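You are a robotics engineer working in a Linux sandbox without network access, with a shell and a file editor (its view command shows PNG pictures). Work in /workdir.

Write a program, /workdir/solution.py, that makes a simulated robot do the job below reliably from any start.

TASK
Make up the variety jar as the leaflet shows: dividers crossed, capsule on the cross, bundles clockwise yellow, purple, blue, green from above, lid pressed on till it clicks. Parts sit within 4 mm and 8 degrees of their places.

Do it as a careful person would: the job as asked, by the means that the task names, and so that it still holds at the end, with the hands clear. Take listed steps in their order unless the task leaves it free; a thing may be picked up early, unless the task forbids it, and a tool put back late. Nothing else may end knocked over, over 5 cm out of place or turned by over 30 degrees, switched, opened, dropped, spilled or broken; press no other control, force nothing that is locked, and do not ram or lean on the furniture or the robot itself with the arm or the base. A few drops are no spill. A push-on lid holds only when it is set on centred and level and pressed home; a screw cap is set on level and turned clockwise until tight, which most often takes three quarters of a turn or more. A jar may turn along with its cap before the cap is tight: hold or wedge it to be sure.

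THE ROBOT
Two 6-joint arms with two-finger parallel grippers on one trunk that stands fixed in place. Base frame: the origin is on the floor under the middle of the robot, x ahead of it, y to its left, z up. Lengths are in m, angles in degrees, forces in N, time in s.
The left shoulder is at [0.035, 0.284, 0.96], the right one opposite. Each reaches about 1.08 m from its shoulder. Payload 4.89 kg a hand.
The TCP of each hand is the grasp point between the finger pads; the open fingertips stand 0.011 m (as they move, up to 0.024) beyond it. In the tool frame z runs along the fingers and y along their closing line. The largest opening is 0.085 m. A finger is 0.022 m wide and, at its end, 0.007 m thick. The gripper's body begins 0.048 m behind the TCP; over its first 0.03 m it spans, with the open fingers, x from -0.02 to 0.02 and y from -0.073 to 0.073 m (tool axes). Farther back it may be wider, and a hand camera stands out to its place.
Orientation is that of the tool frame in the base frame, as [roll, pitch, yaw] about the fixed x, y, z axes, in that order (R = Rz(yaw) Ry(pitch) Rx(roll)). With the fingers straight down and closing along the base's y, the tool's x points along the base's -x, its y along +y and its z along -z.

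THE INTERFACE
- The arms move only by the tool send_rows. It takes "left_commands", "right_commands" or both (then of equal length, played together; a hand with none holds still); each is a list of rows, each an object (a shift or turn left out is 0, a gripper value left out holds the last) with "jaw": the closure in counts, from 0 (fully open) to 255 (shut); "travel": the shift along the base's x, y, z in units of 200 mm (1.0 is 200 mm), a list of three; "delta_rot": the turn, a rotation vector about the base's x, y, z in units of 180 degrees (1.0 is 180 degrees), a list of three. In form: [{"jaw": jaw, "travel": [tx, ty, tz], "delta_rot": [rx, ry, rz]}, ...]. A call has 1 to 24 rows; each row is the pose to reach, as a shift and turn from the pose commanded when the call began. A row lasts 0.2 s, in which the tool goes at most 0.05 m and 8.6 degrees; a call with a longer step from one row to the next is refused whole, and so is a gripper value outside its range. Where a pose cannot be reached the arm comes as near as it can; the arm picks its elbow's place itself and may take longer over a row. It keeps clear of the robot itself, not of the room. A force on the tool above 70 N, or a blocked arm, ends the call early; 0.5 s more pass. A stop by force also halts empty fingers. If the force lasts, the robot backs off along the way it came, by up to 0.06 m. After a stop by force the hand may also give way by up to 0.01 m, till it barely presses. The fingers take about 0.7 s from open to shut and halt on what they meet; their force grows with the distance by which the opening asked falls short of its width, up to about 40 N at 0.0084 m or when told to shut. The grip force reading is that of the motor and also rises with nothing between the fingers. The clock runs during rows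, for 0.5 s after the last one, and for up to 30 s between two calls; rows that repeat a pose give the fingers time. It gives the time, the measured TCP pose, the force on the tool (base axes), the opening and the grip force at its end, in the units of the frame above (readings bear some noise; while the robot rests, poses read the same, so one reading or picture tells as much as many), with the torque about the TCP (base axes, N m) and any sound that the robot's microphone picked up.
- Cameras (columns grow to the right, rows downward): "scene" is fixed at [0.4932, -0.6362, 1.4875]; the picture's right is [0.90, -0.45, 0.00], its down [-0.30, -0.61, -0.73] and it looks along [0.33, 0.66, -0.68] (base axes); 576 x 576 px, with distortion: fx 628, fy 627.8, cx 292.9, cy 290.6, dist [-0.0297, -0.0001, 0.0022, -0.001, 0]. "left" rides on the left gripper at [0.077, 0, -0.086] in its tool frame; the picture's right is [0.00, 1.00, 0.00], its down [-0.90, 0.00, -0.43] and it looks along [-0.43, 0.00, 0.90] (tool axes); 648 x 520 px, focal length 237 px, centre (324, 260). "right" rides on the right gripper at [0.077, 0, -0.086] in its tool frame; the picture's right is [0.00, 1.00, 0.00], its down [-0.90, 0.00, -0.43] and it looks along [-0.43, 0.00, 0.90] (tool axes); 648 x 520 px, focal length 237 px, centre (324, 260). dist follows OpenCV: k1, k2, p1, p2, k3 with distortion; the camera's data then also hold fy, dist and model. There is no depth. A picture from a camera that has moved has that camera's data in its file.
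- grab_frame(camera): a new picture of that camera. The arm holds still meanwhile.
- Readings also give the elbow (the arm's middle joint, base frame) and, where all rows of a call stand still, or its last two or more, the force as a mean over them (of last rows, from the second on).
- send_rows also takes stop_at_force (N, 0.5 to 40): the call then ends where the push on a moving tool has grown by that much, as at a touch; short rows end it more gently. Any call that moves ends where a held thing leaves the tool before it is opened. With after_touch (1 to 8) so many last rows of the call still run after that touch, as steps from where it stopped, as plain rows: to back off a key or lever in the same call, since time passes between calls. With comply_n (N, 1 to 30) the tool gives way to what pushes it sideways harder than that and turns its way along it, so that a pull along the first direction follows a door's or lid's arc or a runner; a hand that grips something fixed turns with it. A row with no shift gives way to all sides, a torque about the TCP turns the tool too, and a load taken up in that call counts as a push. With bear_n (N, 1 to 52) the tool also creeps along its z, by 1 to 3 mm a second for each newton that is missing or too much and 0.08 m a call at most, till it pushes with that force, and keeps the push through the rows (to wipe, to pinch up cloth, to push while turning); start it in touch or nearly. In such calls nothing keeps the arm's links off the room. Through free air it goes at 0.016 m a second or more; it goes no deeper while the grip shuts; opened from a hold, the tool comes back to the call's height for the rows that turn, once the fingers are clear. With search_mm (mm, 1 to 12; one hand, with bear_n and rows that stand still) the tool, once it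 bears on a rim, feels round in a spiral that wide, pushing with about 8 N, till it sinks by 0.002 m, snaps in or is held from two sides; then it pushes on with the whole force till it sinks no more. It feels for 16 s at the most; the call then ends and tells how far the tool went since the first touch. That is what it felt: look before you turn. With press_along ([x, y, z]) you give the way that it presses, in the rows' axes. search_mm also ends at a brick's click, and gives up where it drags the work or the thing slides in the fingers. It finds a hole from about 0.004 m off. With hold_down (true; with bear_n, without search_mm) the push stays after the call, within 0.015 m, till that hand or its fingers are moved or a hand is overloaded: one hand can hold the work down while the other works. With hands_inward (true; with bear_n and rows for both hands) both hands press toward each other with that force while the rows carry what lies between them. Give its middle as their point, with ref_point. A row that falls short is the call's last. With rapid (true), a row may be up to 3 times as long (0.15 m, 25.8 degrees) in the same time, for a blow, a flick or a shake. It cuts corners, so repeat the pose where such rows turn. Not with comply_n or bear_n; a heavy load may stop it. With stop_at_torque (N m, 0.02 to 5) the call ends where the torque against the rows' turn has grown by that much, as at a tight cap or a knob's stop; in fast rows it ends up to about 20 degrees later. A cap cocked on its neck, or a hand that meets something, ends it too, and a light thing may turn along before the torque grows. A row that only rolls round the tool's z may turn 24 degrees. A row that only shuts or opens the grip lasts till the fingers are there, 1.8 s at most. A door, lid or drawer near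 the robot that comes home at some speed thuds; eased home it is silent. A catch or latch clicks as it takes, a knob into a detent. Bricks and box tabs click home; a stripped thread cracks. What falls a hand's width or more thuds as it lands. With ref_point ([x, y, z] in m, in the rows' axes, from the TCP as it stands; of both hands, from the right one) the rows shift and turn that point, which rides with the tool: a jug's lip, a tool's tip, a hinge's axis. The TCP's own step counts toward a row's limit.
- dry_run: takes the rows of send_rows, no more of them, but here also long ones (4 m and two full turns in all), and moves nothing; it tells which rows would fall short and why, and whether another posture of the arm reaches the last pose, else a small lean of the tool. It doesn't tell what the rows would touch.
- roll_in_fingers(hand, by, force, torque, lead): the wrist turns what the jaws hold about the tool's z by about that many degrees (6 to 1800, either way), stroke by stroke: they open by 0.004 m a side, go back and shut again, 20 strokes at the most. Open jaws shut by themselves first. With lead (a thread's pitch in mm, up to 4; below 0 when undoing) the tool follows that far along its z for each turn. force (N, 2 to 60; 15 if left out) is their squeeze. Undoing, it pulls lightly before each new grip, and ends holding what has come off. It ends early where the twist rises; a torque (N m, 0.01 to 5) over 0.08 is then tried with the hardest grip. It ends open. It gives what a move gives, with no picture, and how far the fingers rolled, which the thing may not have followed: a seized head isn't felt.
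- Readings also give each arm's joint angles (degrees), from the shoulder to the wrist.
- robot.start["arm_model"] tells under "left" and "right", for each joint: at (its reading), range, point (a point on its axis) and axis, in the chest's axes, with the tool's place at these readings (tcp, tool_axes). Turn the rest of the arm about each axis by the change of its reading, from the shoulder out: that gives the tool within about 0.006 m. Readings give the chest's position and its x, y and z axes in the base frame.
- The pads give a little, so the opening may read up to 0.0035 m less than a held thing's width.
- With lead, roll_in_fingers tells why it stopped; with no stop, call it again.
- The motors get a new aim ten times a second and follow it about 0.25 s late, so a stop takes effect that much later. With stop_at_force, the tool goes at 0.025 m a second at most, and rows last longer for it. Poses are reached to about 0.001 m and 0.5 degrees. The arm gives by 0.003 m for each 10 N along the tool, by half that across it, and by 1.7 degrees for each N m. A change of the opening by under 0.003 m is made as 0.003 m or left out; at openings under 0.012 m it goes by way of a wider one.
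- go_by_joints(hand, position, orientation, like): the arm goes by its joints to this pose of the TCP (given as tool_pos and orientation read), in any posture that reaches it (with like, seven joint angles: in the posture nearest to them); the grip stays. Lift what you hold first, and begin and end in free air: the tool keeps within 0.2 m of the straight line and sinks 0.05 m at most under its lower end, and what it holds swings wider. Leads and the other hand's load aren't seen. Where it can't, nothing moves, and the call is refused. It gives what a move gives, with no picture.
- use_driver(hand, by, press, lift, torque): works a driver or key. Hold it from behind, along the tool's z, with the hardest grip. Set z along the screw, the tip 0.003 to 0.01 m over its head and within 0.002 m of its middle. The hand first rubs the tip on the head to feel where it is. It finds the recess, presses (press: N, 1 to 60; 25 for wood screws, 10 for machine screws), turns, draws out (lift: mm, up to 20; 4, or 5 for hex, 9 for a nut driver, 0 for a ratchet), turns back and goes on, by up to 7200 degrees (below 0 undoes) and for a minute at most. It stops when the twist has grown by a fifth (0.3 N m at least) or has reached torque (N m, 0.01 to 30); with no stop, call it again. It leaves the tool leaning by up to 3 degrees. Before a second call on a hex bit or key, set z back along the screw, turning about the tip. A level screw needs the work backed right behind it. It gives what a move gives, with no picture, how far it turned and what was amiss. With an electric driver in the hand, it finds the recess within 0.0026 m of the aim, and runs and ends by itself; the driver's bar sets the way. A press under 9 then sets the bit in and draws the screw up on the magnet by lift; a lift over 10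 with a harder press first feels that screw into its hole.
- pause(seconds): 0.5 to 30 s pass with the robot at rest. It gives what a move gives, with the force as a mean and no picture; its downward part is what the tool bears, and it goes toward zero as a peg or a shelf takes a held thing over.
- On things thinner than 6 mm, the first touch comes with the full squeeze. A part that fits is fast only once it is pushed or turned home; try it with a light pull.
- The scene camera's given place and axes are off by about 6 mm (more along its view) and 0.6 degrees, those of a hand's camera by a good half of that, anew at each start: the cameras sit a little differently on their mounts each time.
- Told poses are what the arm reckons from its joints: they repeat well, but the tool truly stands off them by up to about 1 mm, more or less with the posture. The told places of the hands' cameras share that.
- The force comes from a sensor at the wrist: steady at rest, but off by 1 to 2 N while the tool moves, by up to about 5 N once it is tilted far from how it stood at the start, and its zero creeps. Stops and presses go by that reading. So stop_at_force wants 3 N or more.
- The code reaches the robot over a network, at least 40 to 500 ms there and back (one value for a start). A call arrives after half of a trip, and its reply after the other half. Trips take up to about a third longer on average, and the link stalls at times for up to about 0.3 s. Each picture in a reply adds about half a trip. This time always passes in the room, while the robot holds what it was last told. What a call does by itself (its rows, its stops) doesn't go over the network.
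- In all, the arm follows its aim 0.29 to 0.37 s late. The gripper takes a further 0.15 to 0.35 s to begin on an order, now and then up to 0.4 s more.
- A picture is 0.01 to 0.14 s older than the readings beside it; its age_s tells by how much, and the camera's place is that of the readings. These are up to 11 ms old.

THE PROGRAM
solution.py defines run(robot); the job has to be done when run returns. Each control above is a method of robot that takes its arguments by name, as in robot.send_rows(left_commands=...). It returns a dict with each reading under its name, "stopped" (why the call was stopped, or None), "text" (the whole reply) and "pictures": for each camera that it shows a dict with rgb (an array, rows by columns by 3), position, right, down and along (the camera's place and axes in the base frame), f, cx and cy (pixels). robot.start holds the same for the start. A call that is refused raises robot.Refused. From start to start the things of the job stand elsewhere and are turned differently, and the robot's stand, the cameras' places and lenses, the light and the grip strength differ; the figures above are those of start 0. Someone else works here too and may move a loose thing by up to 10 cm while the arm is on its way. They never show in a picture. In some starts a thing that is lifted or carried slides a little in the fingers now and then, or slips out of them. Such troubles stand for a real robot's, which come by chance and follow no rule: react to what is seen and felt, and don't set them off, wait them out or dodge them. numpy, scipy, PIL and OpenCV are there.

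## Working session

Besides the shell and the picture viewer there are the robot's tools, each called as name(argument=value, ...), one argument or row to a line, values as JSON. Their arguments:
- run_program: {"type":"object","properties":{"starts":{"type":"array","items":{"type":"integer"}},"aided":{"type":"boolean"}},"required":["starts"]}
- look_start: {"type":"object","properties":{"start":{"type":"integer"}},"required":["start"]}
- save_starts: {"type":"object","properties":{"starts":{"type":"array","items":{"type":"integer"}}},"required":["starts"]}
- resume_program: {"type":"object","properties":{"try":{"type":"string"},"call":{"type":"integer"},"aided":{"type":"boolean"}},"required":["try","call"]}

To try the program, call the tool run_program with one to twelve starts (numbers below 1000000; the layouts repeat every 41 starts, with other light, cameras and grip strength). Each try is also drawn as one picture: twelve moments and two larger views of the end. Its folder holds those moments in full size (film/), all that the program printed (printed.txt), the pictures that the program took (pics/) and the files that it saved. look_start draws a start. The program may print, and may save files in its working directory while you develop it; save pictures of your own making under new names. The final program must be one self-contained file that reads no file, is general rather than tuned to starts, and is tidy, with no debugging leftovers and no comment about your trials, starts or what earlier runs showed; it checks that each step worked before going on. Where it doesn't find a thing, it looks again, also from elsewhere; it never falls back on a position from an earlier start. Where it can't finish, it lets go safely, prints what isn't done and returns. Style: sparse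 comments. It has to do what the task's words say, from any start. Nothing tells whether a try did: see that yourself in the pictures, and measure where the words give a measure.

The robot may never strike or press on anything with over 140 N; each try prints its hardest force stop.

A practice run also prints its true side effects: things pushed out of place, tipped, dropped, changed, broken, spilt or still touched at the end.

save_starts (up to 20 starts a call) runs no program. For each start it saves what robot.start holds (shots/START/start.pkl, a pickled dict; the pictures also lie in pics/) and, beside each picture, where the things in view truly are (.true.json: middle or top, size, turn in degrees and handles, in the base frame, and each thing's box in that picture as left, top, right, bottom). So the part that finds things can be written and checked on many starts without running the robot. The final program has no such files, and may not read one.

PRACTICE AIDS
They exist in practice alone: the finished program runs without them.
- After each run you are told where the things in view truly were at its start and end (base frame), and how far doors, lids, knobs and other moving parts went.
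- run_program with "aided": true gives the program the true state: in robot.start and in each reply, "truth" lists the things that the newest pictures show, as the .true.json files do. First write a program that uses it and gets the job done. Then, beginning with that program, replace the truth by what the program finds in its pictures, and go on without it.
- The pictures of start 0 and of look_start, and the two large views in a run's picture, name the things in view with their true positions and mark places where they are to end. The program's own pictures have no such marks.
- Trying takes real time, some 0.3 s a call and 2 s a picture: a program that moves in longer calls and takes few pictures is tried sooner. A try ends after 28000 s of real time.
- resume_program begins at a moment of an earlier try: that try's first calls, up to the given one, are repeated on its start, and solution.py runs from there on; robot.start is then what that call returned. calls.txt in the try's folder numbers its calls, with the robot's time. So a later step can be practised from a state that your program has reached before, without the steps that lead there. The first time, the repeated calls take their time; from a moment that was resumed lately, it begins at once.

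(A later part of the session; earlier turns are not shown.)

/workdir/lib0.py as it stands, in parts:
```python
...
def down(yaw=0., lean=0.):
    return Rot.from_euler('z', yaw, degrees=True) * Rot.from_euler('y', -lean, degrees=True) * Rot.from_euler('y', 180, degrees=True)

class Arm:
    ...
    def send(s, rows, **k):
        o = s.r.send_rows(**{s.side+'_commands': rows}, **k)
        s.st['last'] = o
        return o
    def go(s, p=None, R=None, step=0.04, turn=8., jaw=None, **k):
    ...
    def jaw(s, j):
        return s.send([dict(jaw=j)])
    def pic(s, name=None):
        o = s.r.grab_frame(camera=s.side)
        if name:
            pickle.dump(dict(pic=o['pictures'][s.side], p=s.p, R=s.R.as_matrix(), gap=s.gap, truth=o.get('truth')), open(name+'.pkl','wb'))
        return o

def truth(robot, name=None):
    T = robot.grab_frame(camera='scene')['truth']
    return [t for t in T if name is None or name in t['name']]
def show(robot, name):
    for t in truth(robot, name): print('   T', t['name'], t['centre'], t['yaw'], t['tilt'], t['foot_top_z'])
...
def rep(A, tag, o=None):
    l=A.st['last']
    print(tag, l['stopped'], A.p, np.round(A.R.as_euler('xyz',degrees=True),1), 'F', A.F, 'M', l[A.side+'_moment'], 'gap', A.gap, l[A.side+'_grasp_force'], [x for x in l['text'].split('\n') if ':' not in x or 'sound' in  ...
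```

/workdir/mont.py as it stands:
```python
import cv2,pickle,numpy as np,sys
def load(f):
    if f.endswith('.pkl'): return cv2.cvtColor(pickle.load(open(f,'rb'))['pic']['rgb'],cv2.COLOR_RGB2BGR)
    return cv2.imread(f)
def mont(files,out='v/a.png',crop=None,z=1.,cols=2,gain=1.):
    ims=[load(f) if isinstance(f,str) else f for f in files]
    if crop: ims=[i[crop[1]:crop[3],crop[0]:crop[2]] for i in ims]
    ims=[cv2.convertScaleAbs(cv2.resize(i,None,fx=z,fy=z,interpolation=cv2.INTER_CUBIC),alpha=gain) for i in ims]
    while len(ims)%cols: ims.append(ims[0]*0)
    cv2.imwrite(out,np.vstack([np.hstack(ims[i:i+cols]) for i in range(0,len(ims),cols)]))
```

```bash
cd /workdir; d=$(ls -d runs/* | tail -1); python3 -c "
from mont import *
import os
d='$d/'
mont([d+f'q{i}.pkl' for i in range(9) if os.path.exists(d+f'q{i}.pkl')],'v/a.png',(204,110,444,350),2.6,3,gain=1.4)
"
```

```text
(no output)
```

View /workdir/v/a.png

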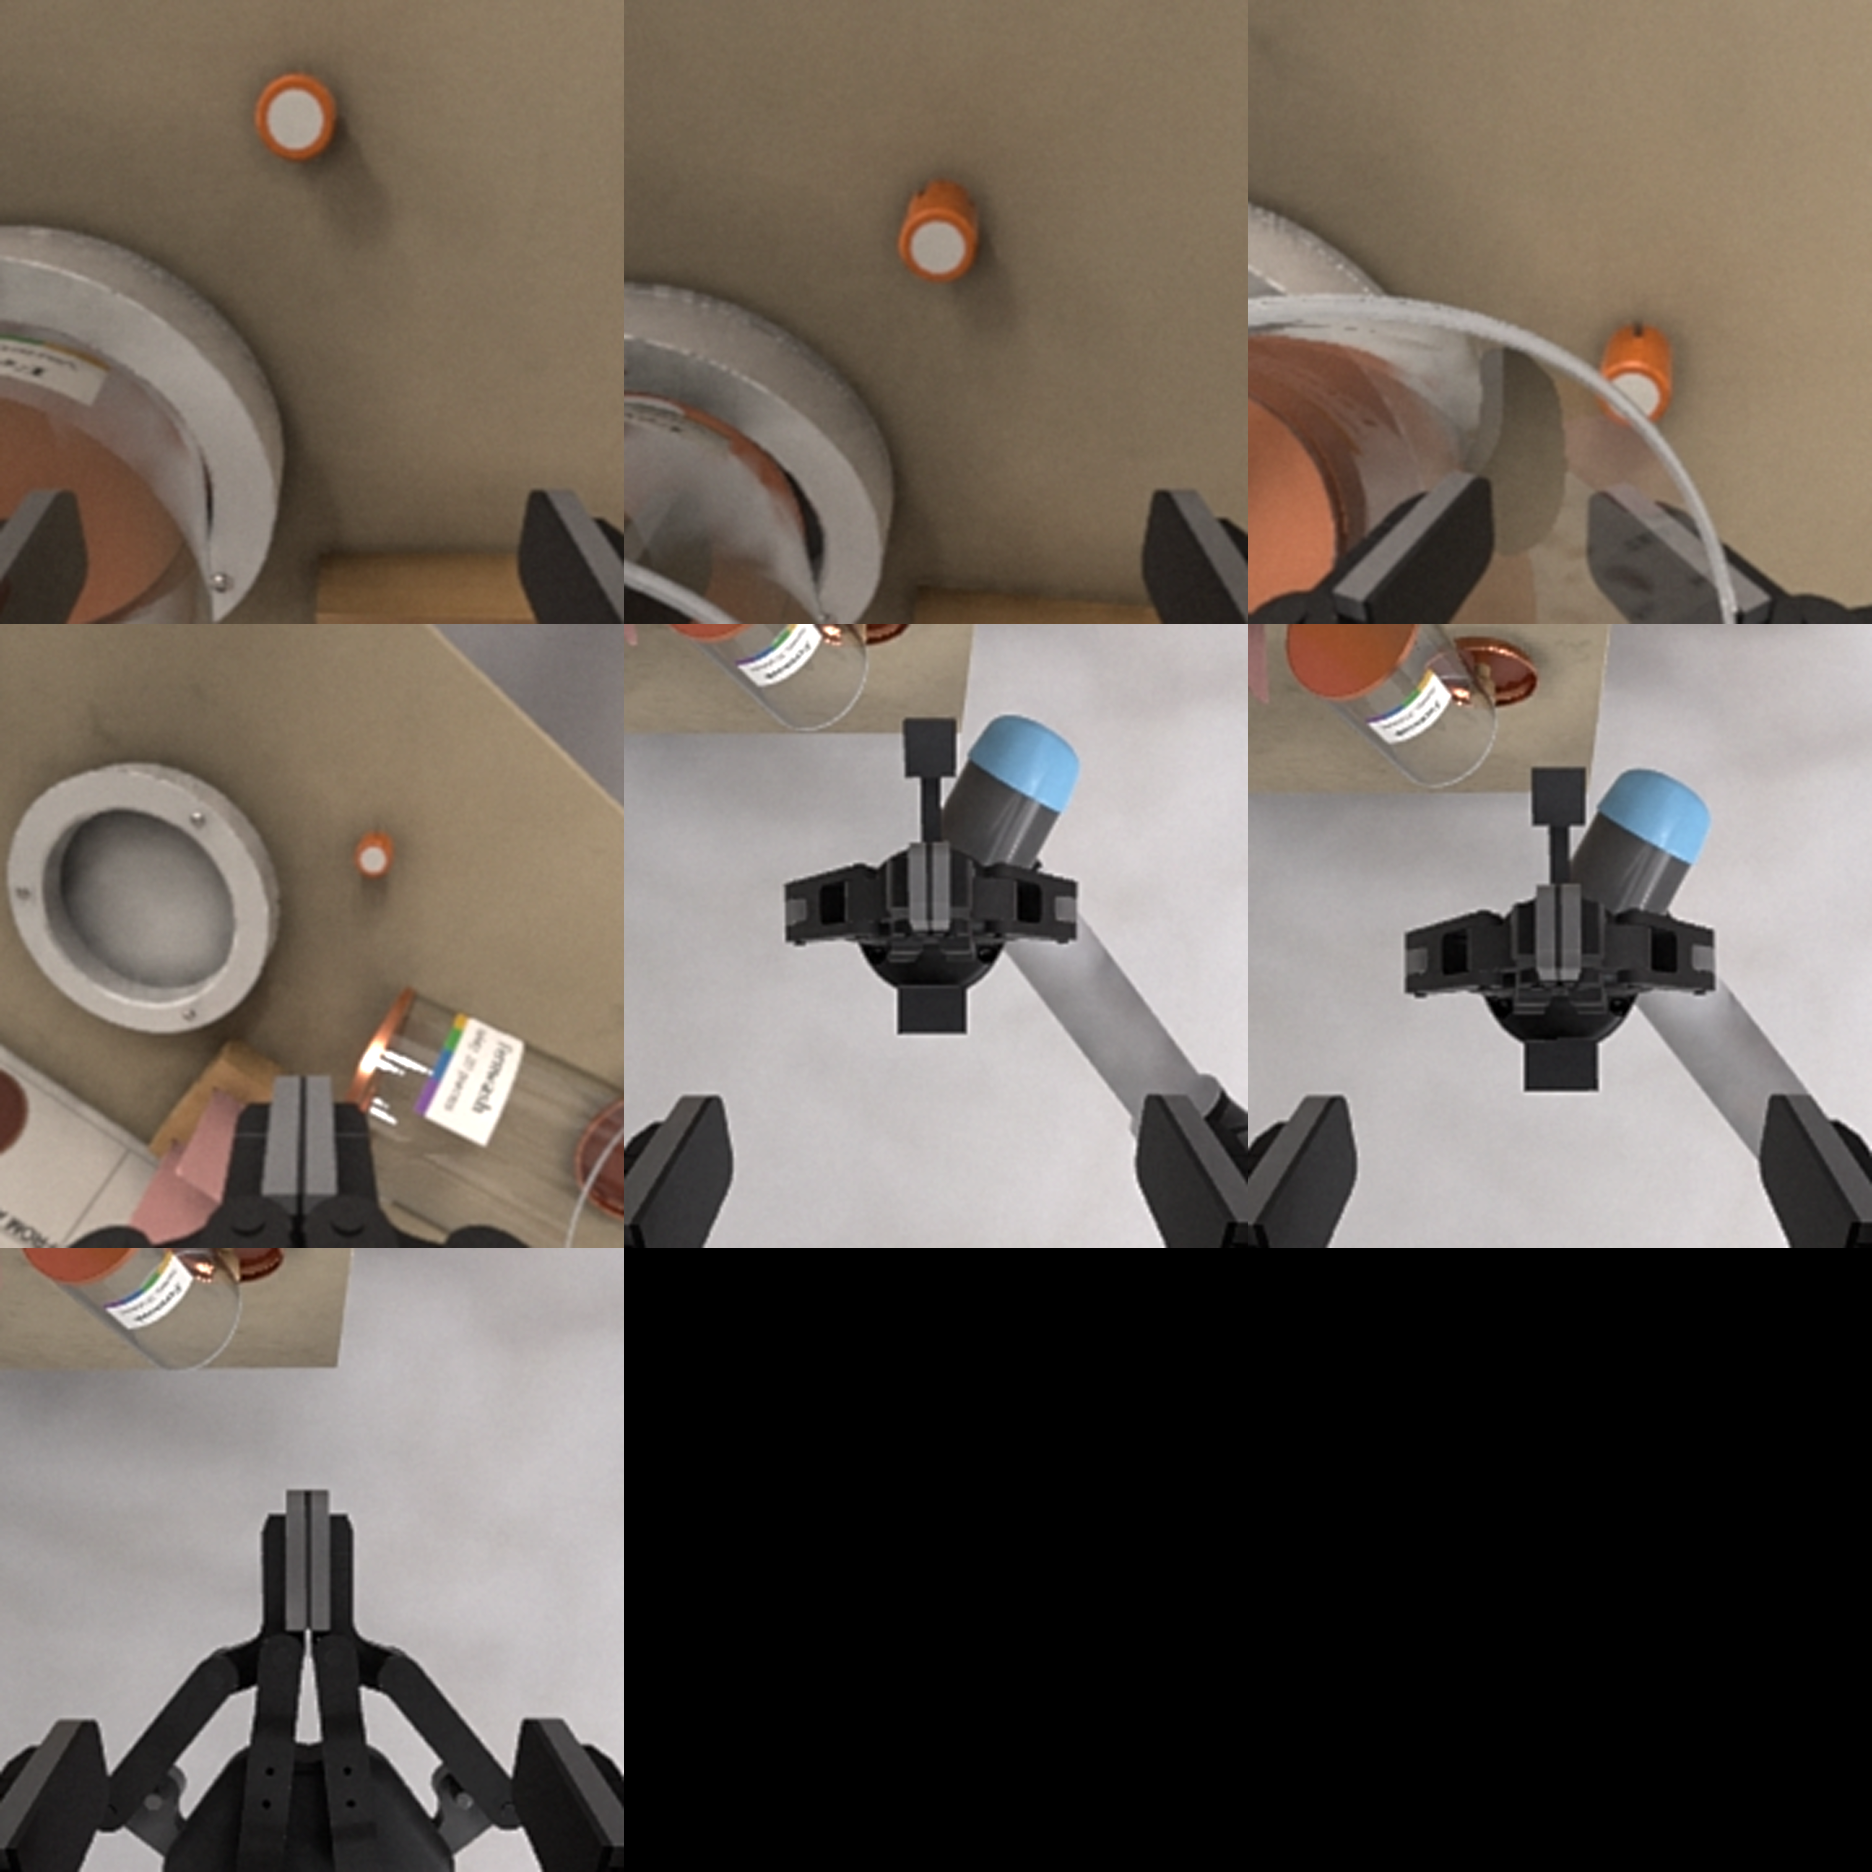

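```bash
cd /workdir; cat lib0.py > solution.py; cat >> solution.py <<'E'

def run(robot):
    st = dict(last=robot.start)
    L, R = Arm(robot,'left',st), Arm(robot,'right',st)
    T = robot.start['truth']
    c=[t for t in T if 'caps' in t['name']][0]; C=np.array(c['centre']); print(c)
    R.go([0.6,-0.45,1.0])
    L.go([C[0],C[1],0.95],down(0),jaw=150); 
    L.go([C[0],C[1],0.80],down(-25)); L.pic('q0')
    L.go([C[0],C[1],0.778]); L.pic('q1'); L.jaw(255); rep(L,'grip'); L.pic('q2')
    L.go([C[0],C[1],1.0]); L.pic('q3')
    P=np.array([0.55,0.0,1.05])
    L.go([0.55,0.15,1.05],down(-90)); L.go(P,down(-90,90)); rep(L,'L'); show(robot,'caps')
    R.go([0.55,-0.25,1.15],down(90,30))
    R.go(P+[0,-0.1,0.08],down(90,80)); R.go(P+[0,-0.035,0.085],down(90,80)); rep(R,'R'); R.pic('q4')
    R.go(P+[0,-0.01,0.085],down(90,75)); rep(R,'R'); R.pic('q5')
    R.go([0.55,-0.25,1.13],down(90,80))
    L.go(P,down(-90,0)); 
    R.go([0.55,-0.10,1.10],down(90,90)); R.go([0.55,-0.055,1.09],down(90,90)); R.pic('q6')
    R.go([0.55,-0.10,1.18],down(90,90)); R.pic('g0'); 
    R.go([0.55,-0.3,1.1],down(90,60))
    L.go(P,down(0,0)); R.go([0.55,-0.14,1.2],down(90,90)); R.pic('g1'); 
    pickle.dump(st['last'],open('last.pkl','wb'))
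    R.go([0.55,-0.3,1.1],down(90,0))
    L.go([0.6,0.3,1.1],down(0))
    le=[t for t in truth(robot) if 'leaf' in t['name']]
    if le:
        le=le[0]; a=np.radians(le['yaw']); e=np.array([np.cos(a),np.sin(a),0]); f=np.array([-e[1],e[0],0])
        u=0.49*f+[0,0,0.872]; n=-0.872*f+[0,0,0.49]
        for i,(x,b) in enumerate([(0.155,0.14),(0.06,0.14)]):
            R.go([0.8,-0.2,1.1],down(le['yaw']+90,55))
            R.go(np.array(le['centre'])+x*e+b*u+0.03*n,down(le['yaw']+90,55)); rep(R,'leaf'); R.pic(f'q{7+i}')
E
```

```text
(no output)
```

run_program(
  starts=[12],
  aided=true,
)

```text
start 12: the program ran to its end; ended at 48 s after 33 calls; force stops 0; side effects: gj capsule is still touched; picture: runs/011_start12/film.png
truly, at the start (base frame, m): slotted divider middle [0.8, 0.306, 0.798], turned -109.0 degrees; slotted divider middle [0.857, 0.287, 0.798], turned -109.0 degrees; drying capsule middle [0.625, -0.041, 0.752], turned 65.0 degrees; small bundle middle [0.931, -0.342, 0.799], turned -102.0 degrees; small bundle middle [0.837, -0.257, 0.799], turned -90.0 degrees; small bundle middle [0.841, -0.347, 0.799], turned -78.0 degrees; small bundle middle [0.927, -0.252, 0.799], turned -66.0 degrees; knobbed copper lid middle [0.871, 0.468, 0.757], turned 141.0 degrees; bundle tray middle [0.884, -0.3, 0.748], turned -87.0 degrees; variety jar middle [0.775, 0.03, 0.817], turned -90.0 degrees
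truly, at the end (base frame, m): slotted divider middle [0.8, 0.306, 0.798], turned -109.0 degrees; slotted divider middle [0.857, 0.287, 0.798], turned -109.0 degrees; drying capsule middle [0.601, 0.3, 1.074], turned 90.0 degrees; small bundle middle [0.931, -0.342, 0.799], turned -102.0 degrees; small bundle middle [0.837, -0.257, 0.799], turned -90.0 degrees; small bundle middle [0.841, -0.347, 0.799], turned -78.0 degrees; small bundle middle [0.927, -0.252, 0.799], turned -66.0 degrees; knobbed copper lid middle [0.871, 0.468, 0.757], turned 141.0 degrees; divider stand middle [0.829, 0.297, 0.755], turned -109.0 degrees; variety jar middle [0.775, 0.03, 0.817], turned -90.0 degrees
{'name': 'drying capsule', 'centre': [0.625, -0.041, 0.752], 'size': [0.018, 0.018, 0.024], 'yaw': 65.0, 'tilt': 0, 'foot_top_z': [0.74, 0.764]}
grip None [ 0.6242 -0.0405  0.7779] [-179.7    0.3  155.2] F [0.9 0.4 0.5] M [-0.05, 0.11, -0.01] gap 0.018 38.4 []
L None [0.5498 0.0037 1.0499] [176.6  87.8  86.5] F [ 3.5  0.3 -2.5] M [-0.27, -0.13, -0.53] gap 0.018 38.6 []
   T drying capsule [0.55, -0.022, 1.05] 0.0 88 [1.04, 1.059]
R None [ 0.5496 -0.0348  1.1345] [178.2  80.  -91.5] F [-1.6  2.  -0.2] M [0.02, -0.17, -0.25] gap 0.0852 0.1 []
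R None [ 0.55   -0.0102  1.135 ] [-179.5   75.1  -89.2] F [-1.3  1.5 -1. ] M [0.12, -0.17, -0.2] gap 0.0852 0.0 []
```

```bash
cd /workdir; d=$(ls -d runs/* | tail -1); python3 -c "
from mont import *
import os
d='$d/'
mont([d+f'q{i}.pkl' for i in range(9) if os.path.exists(d+f'q{i}.pkl')],'v/a.png',(214,110,434,330),2.8,3,gain=1.4)
mont([d+f'g{i}.pkl' for i in range(2)],'v/b.png',None,1.5,2,gain=1.4)
"
```

```text
(no output)
```

View /workdir/v/a.png

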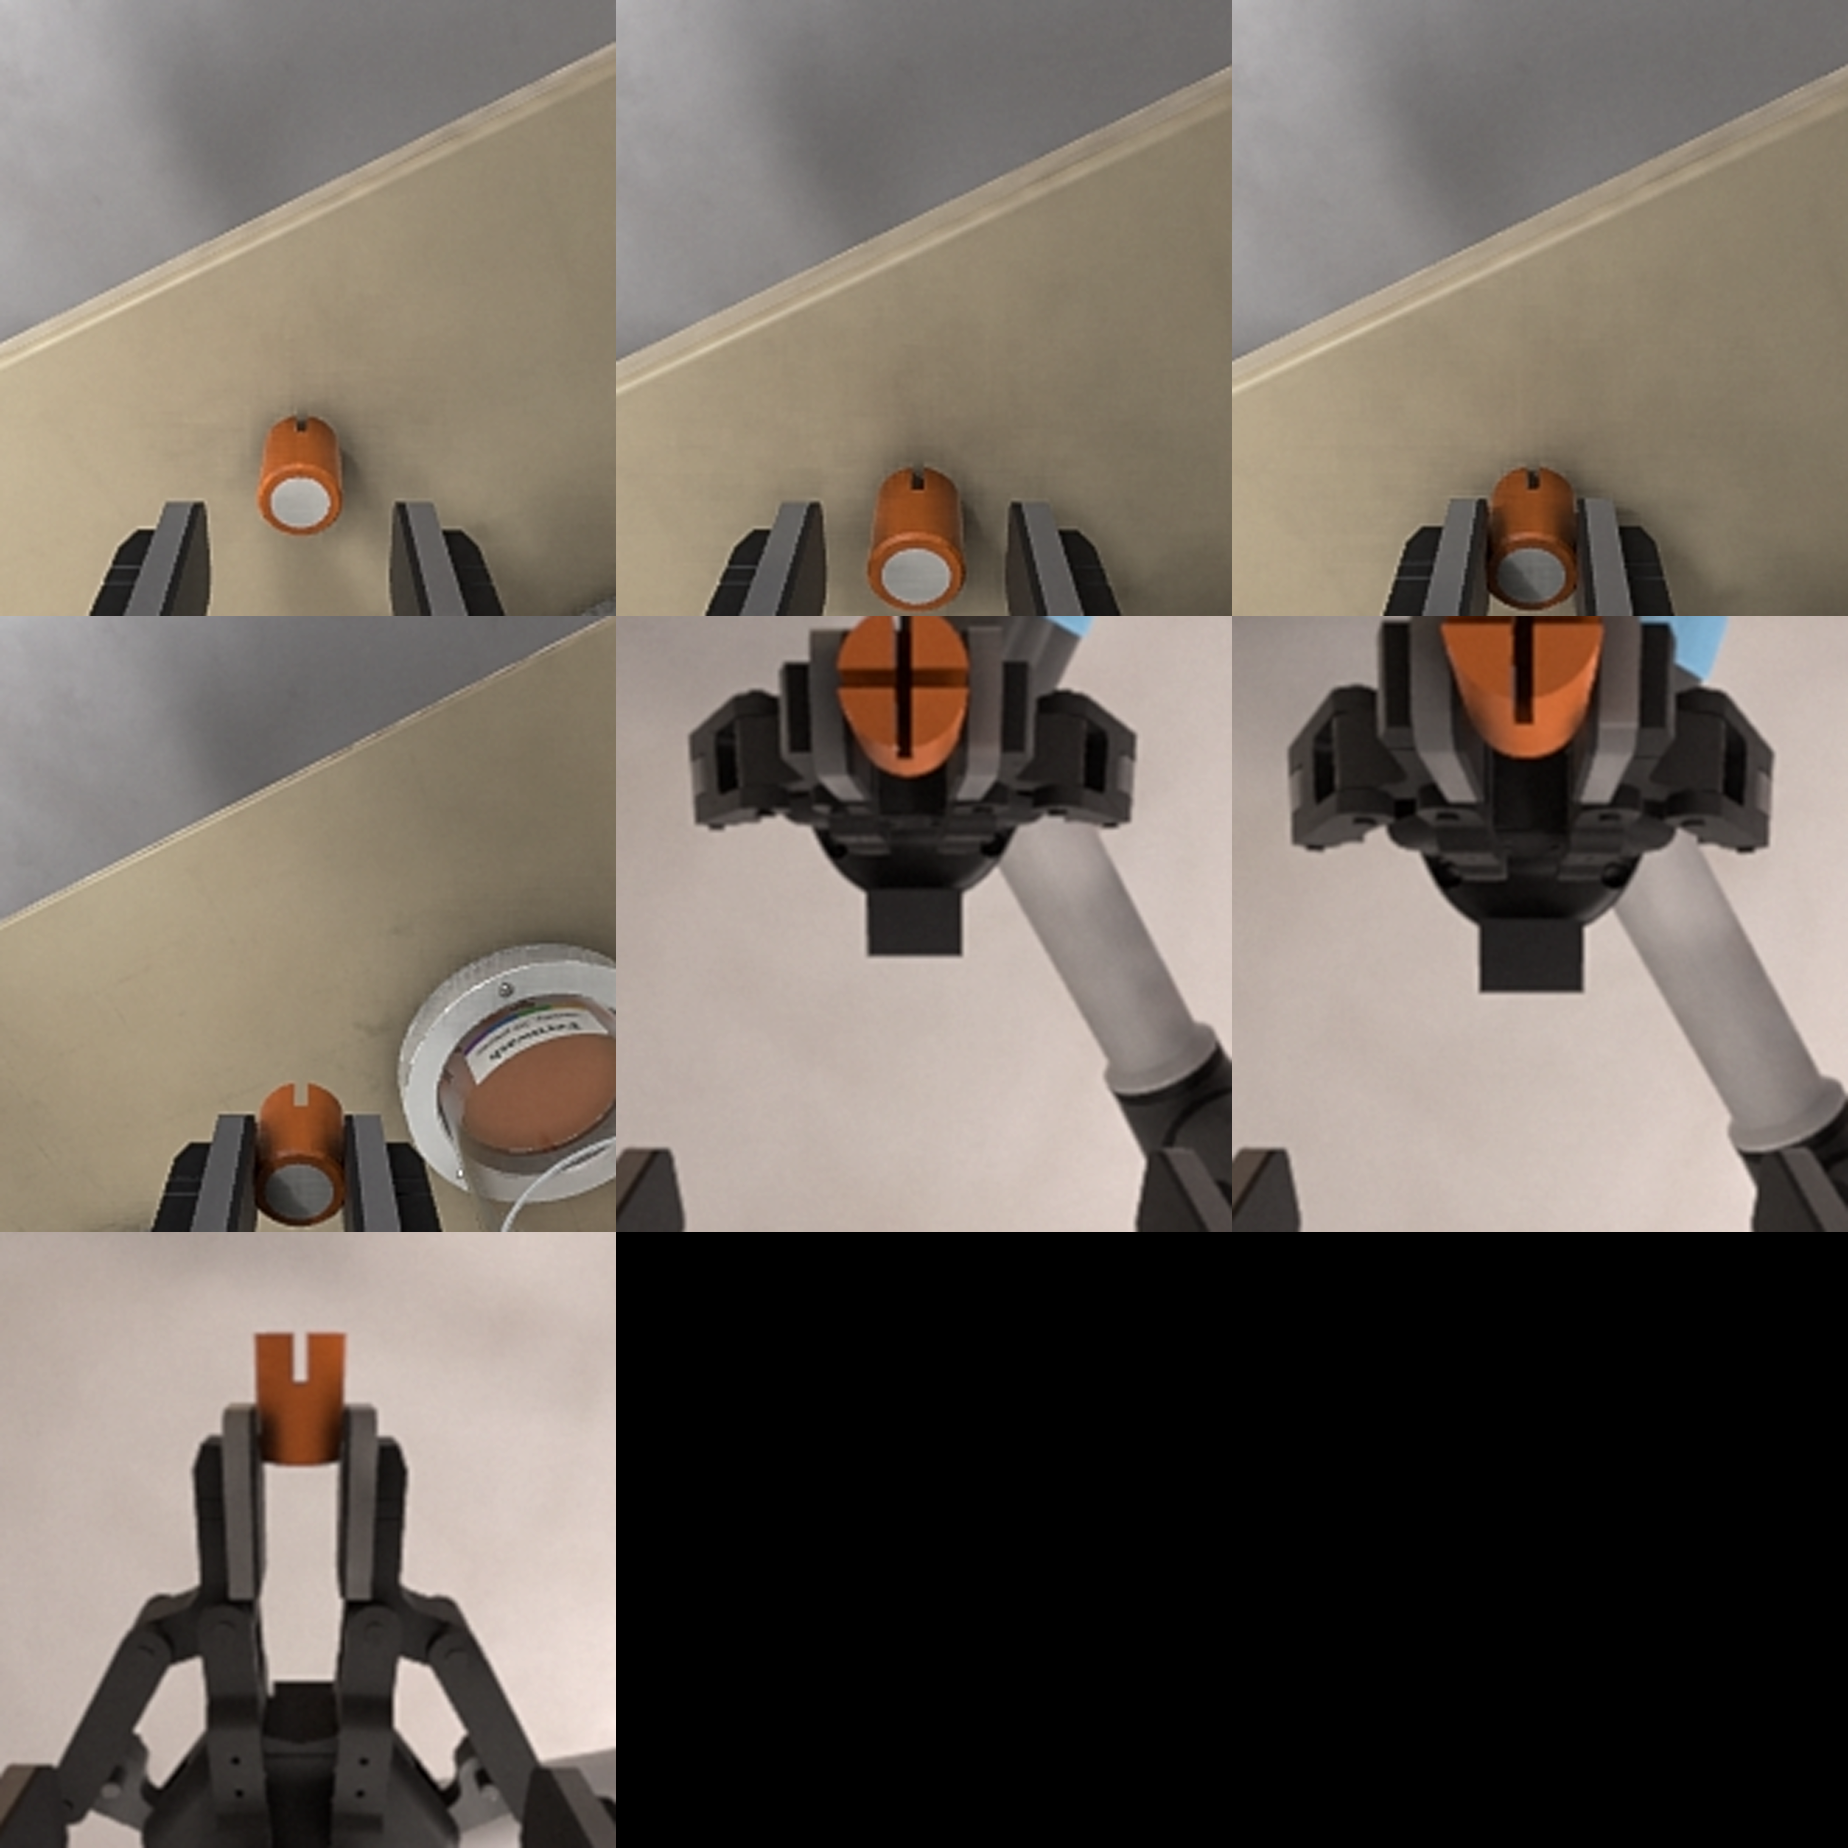

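View /workdir/v/b.png

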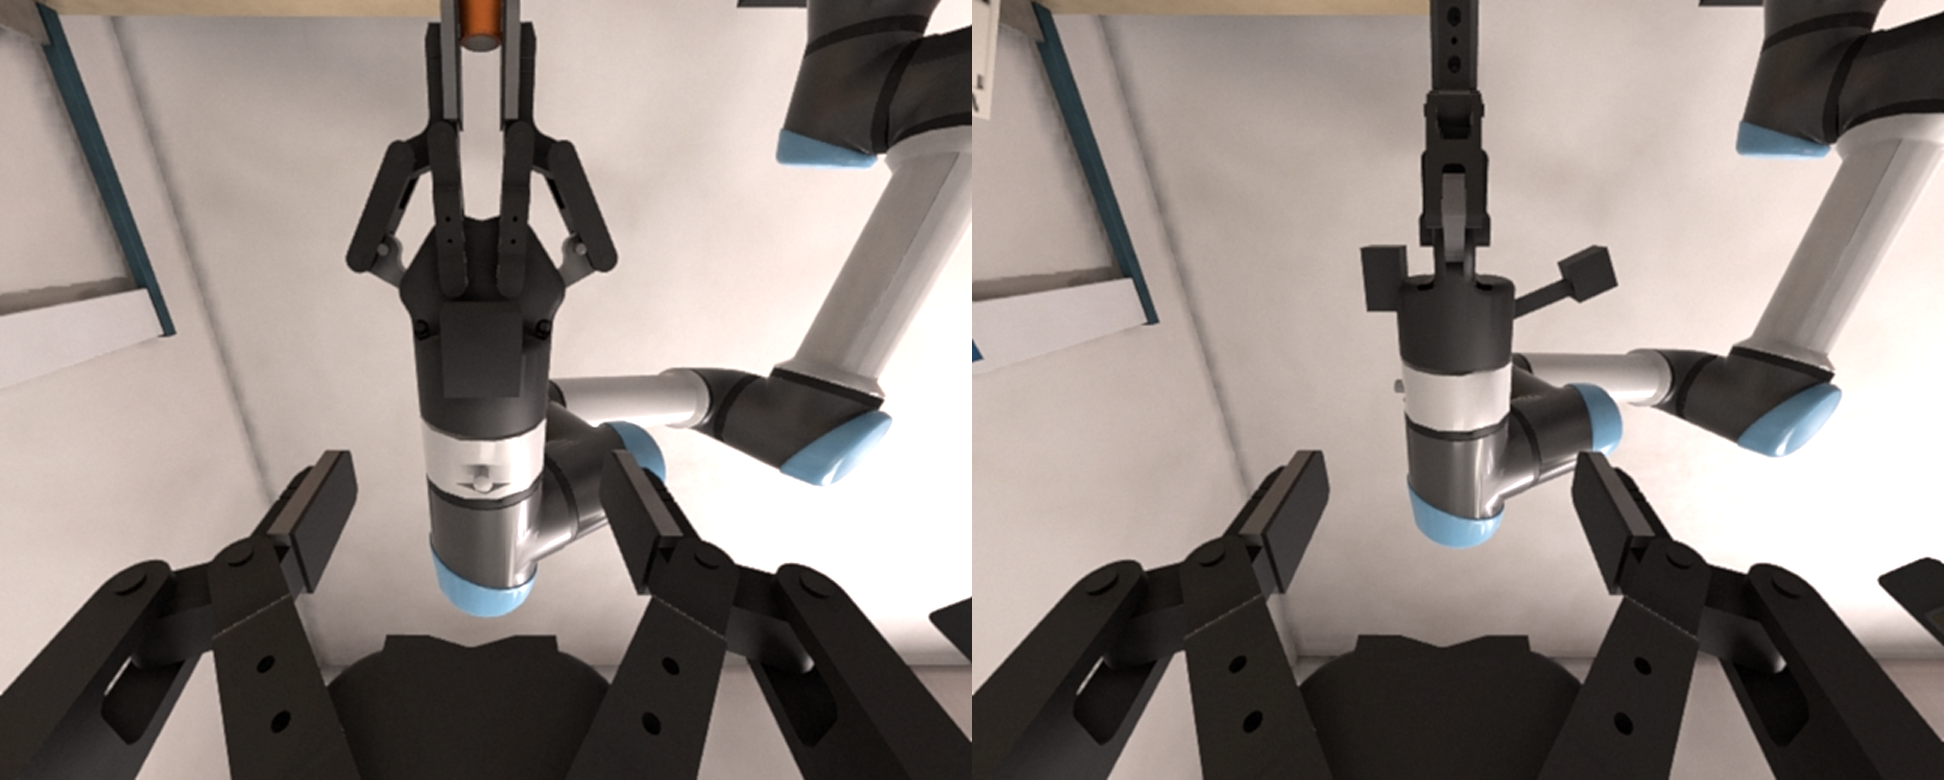

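```bash
cd /workdir; cat lib0.py > solution.py; cat >> solution.py <<'E'

def run(robot):
    st = dict(last=robot.start)
    L, R = Arm(robot,'left',st), Arm(robot,'right',st)
    np.set_printoptions(suppress=True, precision=4, linewidth=200)
    tgt=np.array([0.775,0.1,0.98]); Rt=down(0)
    L.go(tgt,Rt)
    def err(): return np.round((L.p-tgt)*1000,1), np.round((L.R*Rt.inv()).as_rotvec(degrees=True),2)
    print(err())
    for i in range(4):
        L.go(tgt,Rt); print('corr',err())
    for i in range(3):
        L.send([dict(travel=[0,0,0])]); print('zero',err())
    for i in range(2):
        st['last']=robot.pause(seconds=1); print('pause',err())
    for d in (0.0002,0.0005,0.001):
      for ax in (0,1):
        for sgn in (1,1,1,-1,-1,-1):
            t=[0,0,0]; t[ax]=sgn*d/0.2
            L.send([dict(travel=t)]); print(d,ax,sgn,err())
    for i in range(4):
        for sgn in (-1,1):
            L.send([dict(travel=[0,0,sgn*0.005/0.2])]); print('z',sgn,err())
    for i in range(3):
        for sgn in (-1,1):
            L.send([dict(travel=[0,0,sgn*0.005/0.2])],stop_at_force=4); print('zs',sgn,err())
    for i in range(3):
        for sgn in (-1,1):
            L.send([dict(travel=[0,0,sgn*k*0.001/0.2]) for k in range(1,6)]); print('zslow',sgn,err())
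E
```

```text
(no output)
```

run_program(
  starts=[2],
  aided=true,
)

```text
start 2: the program ran to its end; ended at 68 s after 66 calls; force stops 0; side effects: none; picture: runs/012_start2/film.png
truly, at the start (base frame, m): slotted divider middle [0.825, 0.289, 0.798], turned -114.0 degrees; slotted divider middle [0.88, 0.265, 0.798], turned -114.0 degrees; drying capsule middle [0.907, 0.021, 0.752], turned 67.0 degrees; small bundle middle [0.838, -0.222, 0.799], turned -79.0 degrees; small bundle middle [0.718, -0.181, 0.799], turned -67.0 degrees; small bundle middle [0.758, -0.262, 0.799], turned -55.0 degrees; small bundle middle [0.798, -0.141, 0.799], turned -43.0 degrees; knobbed copper lid middle [0.686, 0.18, 0.757], turned 73.0 degrees; bundle tray middle [0.778, -0.201, 0.748], turned -64.0 degrees; variety jar middle [0.775, 0.03, 0.817], turned -90.0 degrees
truly, at the end (base frame, m): slotted divider middle [0.825, 0.289, 0.798], turned -114.0 degrees; slotted divider middle [0.88, 0.265, 0.798], turned -114.0 degrees; drying capsule middle [0.907, 0.021, 0.752], turned 67.0 degrees; small bundle middle [0.838, -0.222, 0.799], turned -79.0 degrees; small bundle middle [0.718, -0.181, 0.799], turned -67.0 degrees; small bundle middle [0.758, -0.262, 0.799], turned -55.0 degrees; small bundle middle [0.798, -0.141, 0.799], turned -43.0 degrees; knobbed copper lid middle [0.686, 0.18, 0.757], turned 73.0 degrees; variety jar middle [0.775, 0.03, 0.817], turned -90.0 degrees; divider stand middle [0.852, 0.277, 0.755], turned -114.0 degrees; leaflet middle [1.099, 0.107, 0.873], turned -71.0 degrees; bundle tray middle [0.778, -0.201, 0.748], turned -64.0 degrees
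rray([ 1.4, -0.3,  0. ]), array([-0.,  0.,  0.]))
0.0005 0 -1 (array([ 1.4, -0.3,  0. ]), array([-0.,  0.,  0.]))
0.0005 0 -1 (array([ 0.7, -0.5,  0. ]), array([-0.,  0.,  0.]))
0.0005 0 -1 (array([ 0.8, -0.3, -0.1]), array([-0.,  0.,  0.]))
0.0005 1 1 (array([ 0.8, -0.3, -0.1]), array([-0.,  0.,  0.]))
0.0005 1 1 (array([0.5, 0.9, 0. ]), array([-0.,  0.,  0.]))
0.0005 1 1 (array([0.5, 0.9, 0. ]), array([-0.,  0.,  0.]))
0.0005 1 -1 (array([0.5, 0.9, 0. ]), array([-0.,  0.,  0.]))
0.0005 1 -1 (array([0.5, 0.9, 0. ]), array([-0.,  0.,  0.]))
0.0005 1 -1 (array([ 0.7, -0.3, -0.3]), array([-0.,  0.,  0.]))
0.001 0 1 (array([ 0.7, -0.2, -0.3]), array([-0.,  0.,  0.]))
0.001 0 1 (array([2.5, 0. , 0. ]), array([-0.,  0.,  0.]))
0.001 0 1 (array([3.5, 0.3, 0. ]), array([-0.,  0.,  0.]))
0.001 0 -1 (array([2.5, 0. , 0.1]), array([-0.,  0.,  0.]))
0.001 0 -1 (array([ 1.4, -0.4,  0.1]), array([-0.,  0.,  0.]))
0.001 0 -1 (array([ 0.5, -0.5,  0. ]), array([-0.,  0.,  0.]))
0.001 1 1 (array([0.2, 0.8, 0. ]), array([-0.,  0.,  0.]))
0.001 1 1 (array([ 0.2,  1.8, -0.1]), array([-0.,  0.,  0.]))
0.001 1 1 (array([0.1, 2.9, 0.1]), array([-0.,  0.,  0.]))
0.001 1 -1 (array([0.2, 1.6, 0.4]), array([-0.,  0.,  0.]))
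0.001 1 -1 (array([0.3, 0.7, 0.3]), array([-0.,  0.,  0.]))
0.001 1 -1 (array([ 0.3, -0.3, -0.1]), array([-0.,  0.,  0.]))
z -1 (array([ 0.6, -0.2, -5. ]), array([-0.,  0.,  0.]))
z 1 (array([ 0.6, -0.1,  0.1]), array([-0.,  0.,  0.]))
z -1 (array([ 0.5, -0.2, -5.1]), array([-0.,  0.,  0.]))
z 1 (array([ 0.3, -0.3,  0. ]), array([-0.,  0.,  0.]))
z -1 (array([ 0.5, -0.3, -5.3]), array([-0.,  0.,  0.]))
z 1 (array([ 0.2, -0.3,  0. ]), array([-0.,  0.,  0.]))
z -1 (array([ 0.5, -0.3, -5.4]), array([-0.,  0.,  0.]))
z 1 (array([ 0.4, -0.3,  0. ]), array([-0.,  0.,  0.]))
zs -1 (array([ 0.5, -0.4, -5.2]), array([-0.,  0.,  0.]))
zs 1 (array([ 0.4, -0.4,  0. ]), array([-0.,  0.,  0.]))
zs -1 (array([ 0.4, -0.1, -5.4]), array([-0.,  0.,  0.]))
zs 1 (array([ 0.4, -0.3, -0.1]), array([-0.,  0.,  0.]))
zs -1 (array([ 0.4, -0.2, -5.3]), array([-0.,  0.,  0.]))
zs 1 (array([ 0.5, -0.2,  0. ]), array([-0.,  0.,  0.]))
zslow -1 (array([ 0.6, -0.4, -5.2]), array([-0.,  0.,  0.]))
zslow 1 (array([ 0.6, -0.4,  0.1]), array([-0.,  0.,  0.]))
zslow -1 (array([ 0.4, -0.5, -5. ]), array([-0.,  0.,  0.]))
zslow 1 (array([ 0.3, -0.6, -0.4]), array([-0.,  0.,  0.]))
zslow -1 (array([ 0.5, -0.6, -4.8]), array([-0.,  0.,  0.]))
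zslow 1 (array([ 0.2, -0.7, -0.4]), array([-0.,  0.,  0.]))
```

```bash
cd /workdir; d=$(ls -d runs/* | tail -1); sed 's/array//g' $d/printed.txt
```

```text
(([-0.6, -0.8,  0. ]), ([ 0.1,  0.1, -0. ]))
corr (([0.4, 0.8, 0. ]), ([-0.,  0.,  0.]))
corr (([0.4, 0.7, 0. ]), ([-0.,  0.,  0.]))
corr (([-0.5, -0.5, -0.2]), ([-0.,  0.,  0.]))
corr (([ 0.4, -0.5, -0.1]), ([-0.,  0.,  0.]))
zero (([ 0.4, -0.5, -0.1]), ([-0.,  0.,  0.]))
zero (([ 0.4, -0.5, -0.1]), ([-0.,  0.,  0.]))
zero (([ 0.4, -0.5, -0.1]), ([-0.,  0.,  0.]))
pause (([ 0.4, -0.5, -0.1]), ([-0.,  0.,  0.]))
pause (([ 0.4, -0.5, -0.1]), ([-0.,  0.,  0.]))
0.0002 0 1 (([ 0.4, -0.5, -0.1]), ([-0.,  0.,  0.]))
0.0002 0 1 (([ 0.4, -0.5, -0.1]), ([-0.,  0.,  0.]))
0.0002 0 1 (([ 0.4, -0.5, -0.1]), ([-0.,  0.,  0.]))
0.0002 0 -1 (([ 0.4, -0.5, -0.1]), ([-0.,  0.,  0.]))
0.0002 0 -1 (([ 0.4, -0.5, -0.1]), ([-0.,  0.,  0.]))
0.0002 0 -1 (([ 0.4, -0.5, -0.1]), ([-0.,  0.,  0.]))
0.0002 1 1 (([ 0.4, -0.5, -0.1]), ([-0.,  0.,  0.]))
0.0002 1 1 (([ 0.4, -0.5, -0.1]), ([-0.,  0.,  0.]))
0.0002 1 1 (([ 0.3,  0.7, -0.2]), ([-0.,  0.,  0.]))
0.0002 1 -1 (([ 0.3,  0.6, -0.2]), ([-0.,  0.,  0.]))
0.0002 1 -1 (([ 0.3, -0.3,  0. ]), ([-0.,  0.,  0.]))
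0.0002 1 -1 (([ 0.3, -0.2,  0. ]), ([-0.,  0.,  0.]))
0.0005 0 1 (([ 0.3, -0.2,  0. ]), ([-0.,  0.,  0.]))
0.0005 0 1 (([ 1.4, -0.3,  0. ]), ([-0.,  0.,  0.]))
0.0005 0 1 (([ 1.4, -0.3,  0. ]), ([-0.,  0.,  0.]))
0.0005 0 -1 (([ 1.4, -0.3,  0. ]), ([-0.,  0.,  0.]))
0.0005 0 -1 (([ 0.7, -0.5,  0. ]), ([-0.,  0.,  0.]))
0.0005 0 -1 (([ 0.8, -0.3, -0.1]), ([-0.,  0.,  0.]))
0.0005 1 1 (([ 0.8, -0.3, -0.1]), ([-0.,  0.,  0.]))
0.0005 1 1 (([0.5, 0.9, 0. ]), ([-0.,  0.,  0.]))
0.0005 1 1 (([0.5, 0.9, 0. ]), ([-0.,  0.,  0.]))
0.0005 1 -1 (([0.5, 0.9, 0. ]), ([-0.,  0.,  0.]))
0.0005 1 -1 (([0.5, 0.9, 0. ]), ([-0.,  0.,  0.]))
0.0005 1 -1 (([ 0.7, -0.3, -0.3]), ([-0.,  0.,  0.]))
0.001 0 1 (([ 0.7, -0.2, -0.3]), ([-0.,  0.,  0.]))
0.001 0 1 (([2.5, 0. , 0. ]), ([-0.,  0.,  0.]))
0.001 0 1 (([3.5, 0.3, 0. ]), ([-0.,  0.,  0.]))
0.001 0 -1 (([2.5, 0. , 0.1]), ([-0.,  0.,  0.]))
0.001 0 -1 (([ 1.4, -0.4,  0.1]), ([-0.,  0.,  0.]))
0.001 0 -1 (([ 0.5, -0.5,  0. ]), ([-0.,  0.,  0.]))
0.001 1 1 (([0.2, 0.8, 0. ]), ([-0.,  0.,  0.]))
0.001 1 1 (([ 0.2,  1.8, -0.1]), ([-0.,  0.,  0.]))
0.001 1 1 (([0.1, 2.9, 0.1]), ([-0.,  0.,  0.]))
0.001 1 -1 (([0.2, 1.6, 0.4]), ([-0.,  0.,  0.]))
0.001 1 -1 (([0.3, 0.7, 0.3]), ([-0.,  0.,  0.]))
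0.001 1 -1 (([ 0.3, -0.3, -0.1]), ([-0.,  0.,  0.]))
z -1 (([ 0.6, -0.2, -5. ]), ([-0.,  0.,  0.]))
z 1 (([ 0.6, -0.1,  0.1]), ([-0.,  0.,  0.]))
z -1 (([ 0.5, -0.2, -5.1]), ([-0.,  0.,  0.]))
z 1 (([ 0.3, -0.3,  0. ]), ([-0.,  0.,  0.]))
z -1 (([ 0.5, -0.3, -5.3]), ([-0.,  0.,  0.]))
z 1 (([ 0.2, -0.3,  0. ]), ([-0.,  0.,  0.]))
z -1 (([ 0.5, -0.3, -5.4]), ([-0.,  0.,  0.]))
z 1 (([ 0.4, -0.3,  0. ]), ([-0.,  0.,  0.]))
zs -1 (([ 0.5, -0.4, -5.2]), ([-0.,  0.,  0.]))
zs 1 (([ 0.4, -0.4,  0. ]), ([-0.,  0.,  0.]))
zs -1 (([ 0.4, -0.1, -5.4]), ([-0.,  0.,  0.]))
zs 1 (([ 0.4, -0.3, -0.1]), ([-0.,  0.,  0.]))
zs -1 (([ 0.4, -0.2, -5.3]), ([-0.,  0.,  0.]))
zs 1 (([ 0.5, -0.2,  0. ]), ([-0.,  0.,  0.]))
zslow -1 (([ 0.6, -0.4, -5.2]), ([-0.,  0.,  0.]))
zslow 1 (([ 0.6, -0.4,  0.1]), ([-0.,  0.,  0.]))
zslow -1 (([ 0.4, -0.5, -5. ]), ([-0.,  0.,  0.]))
zslow 1 (([ 0.3, -0.6, -0.4]), ([-0.,  0.,  0.]))
zslow -1 (([ 0.5, -0.6, -4.8]), ([-0.,  0.,  0.]))
zslow 1 (([ 0.2, -0.7, -0.4]), ([-0.,  0.,  0.]))
```

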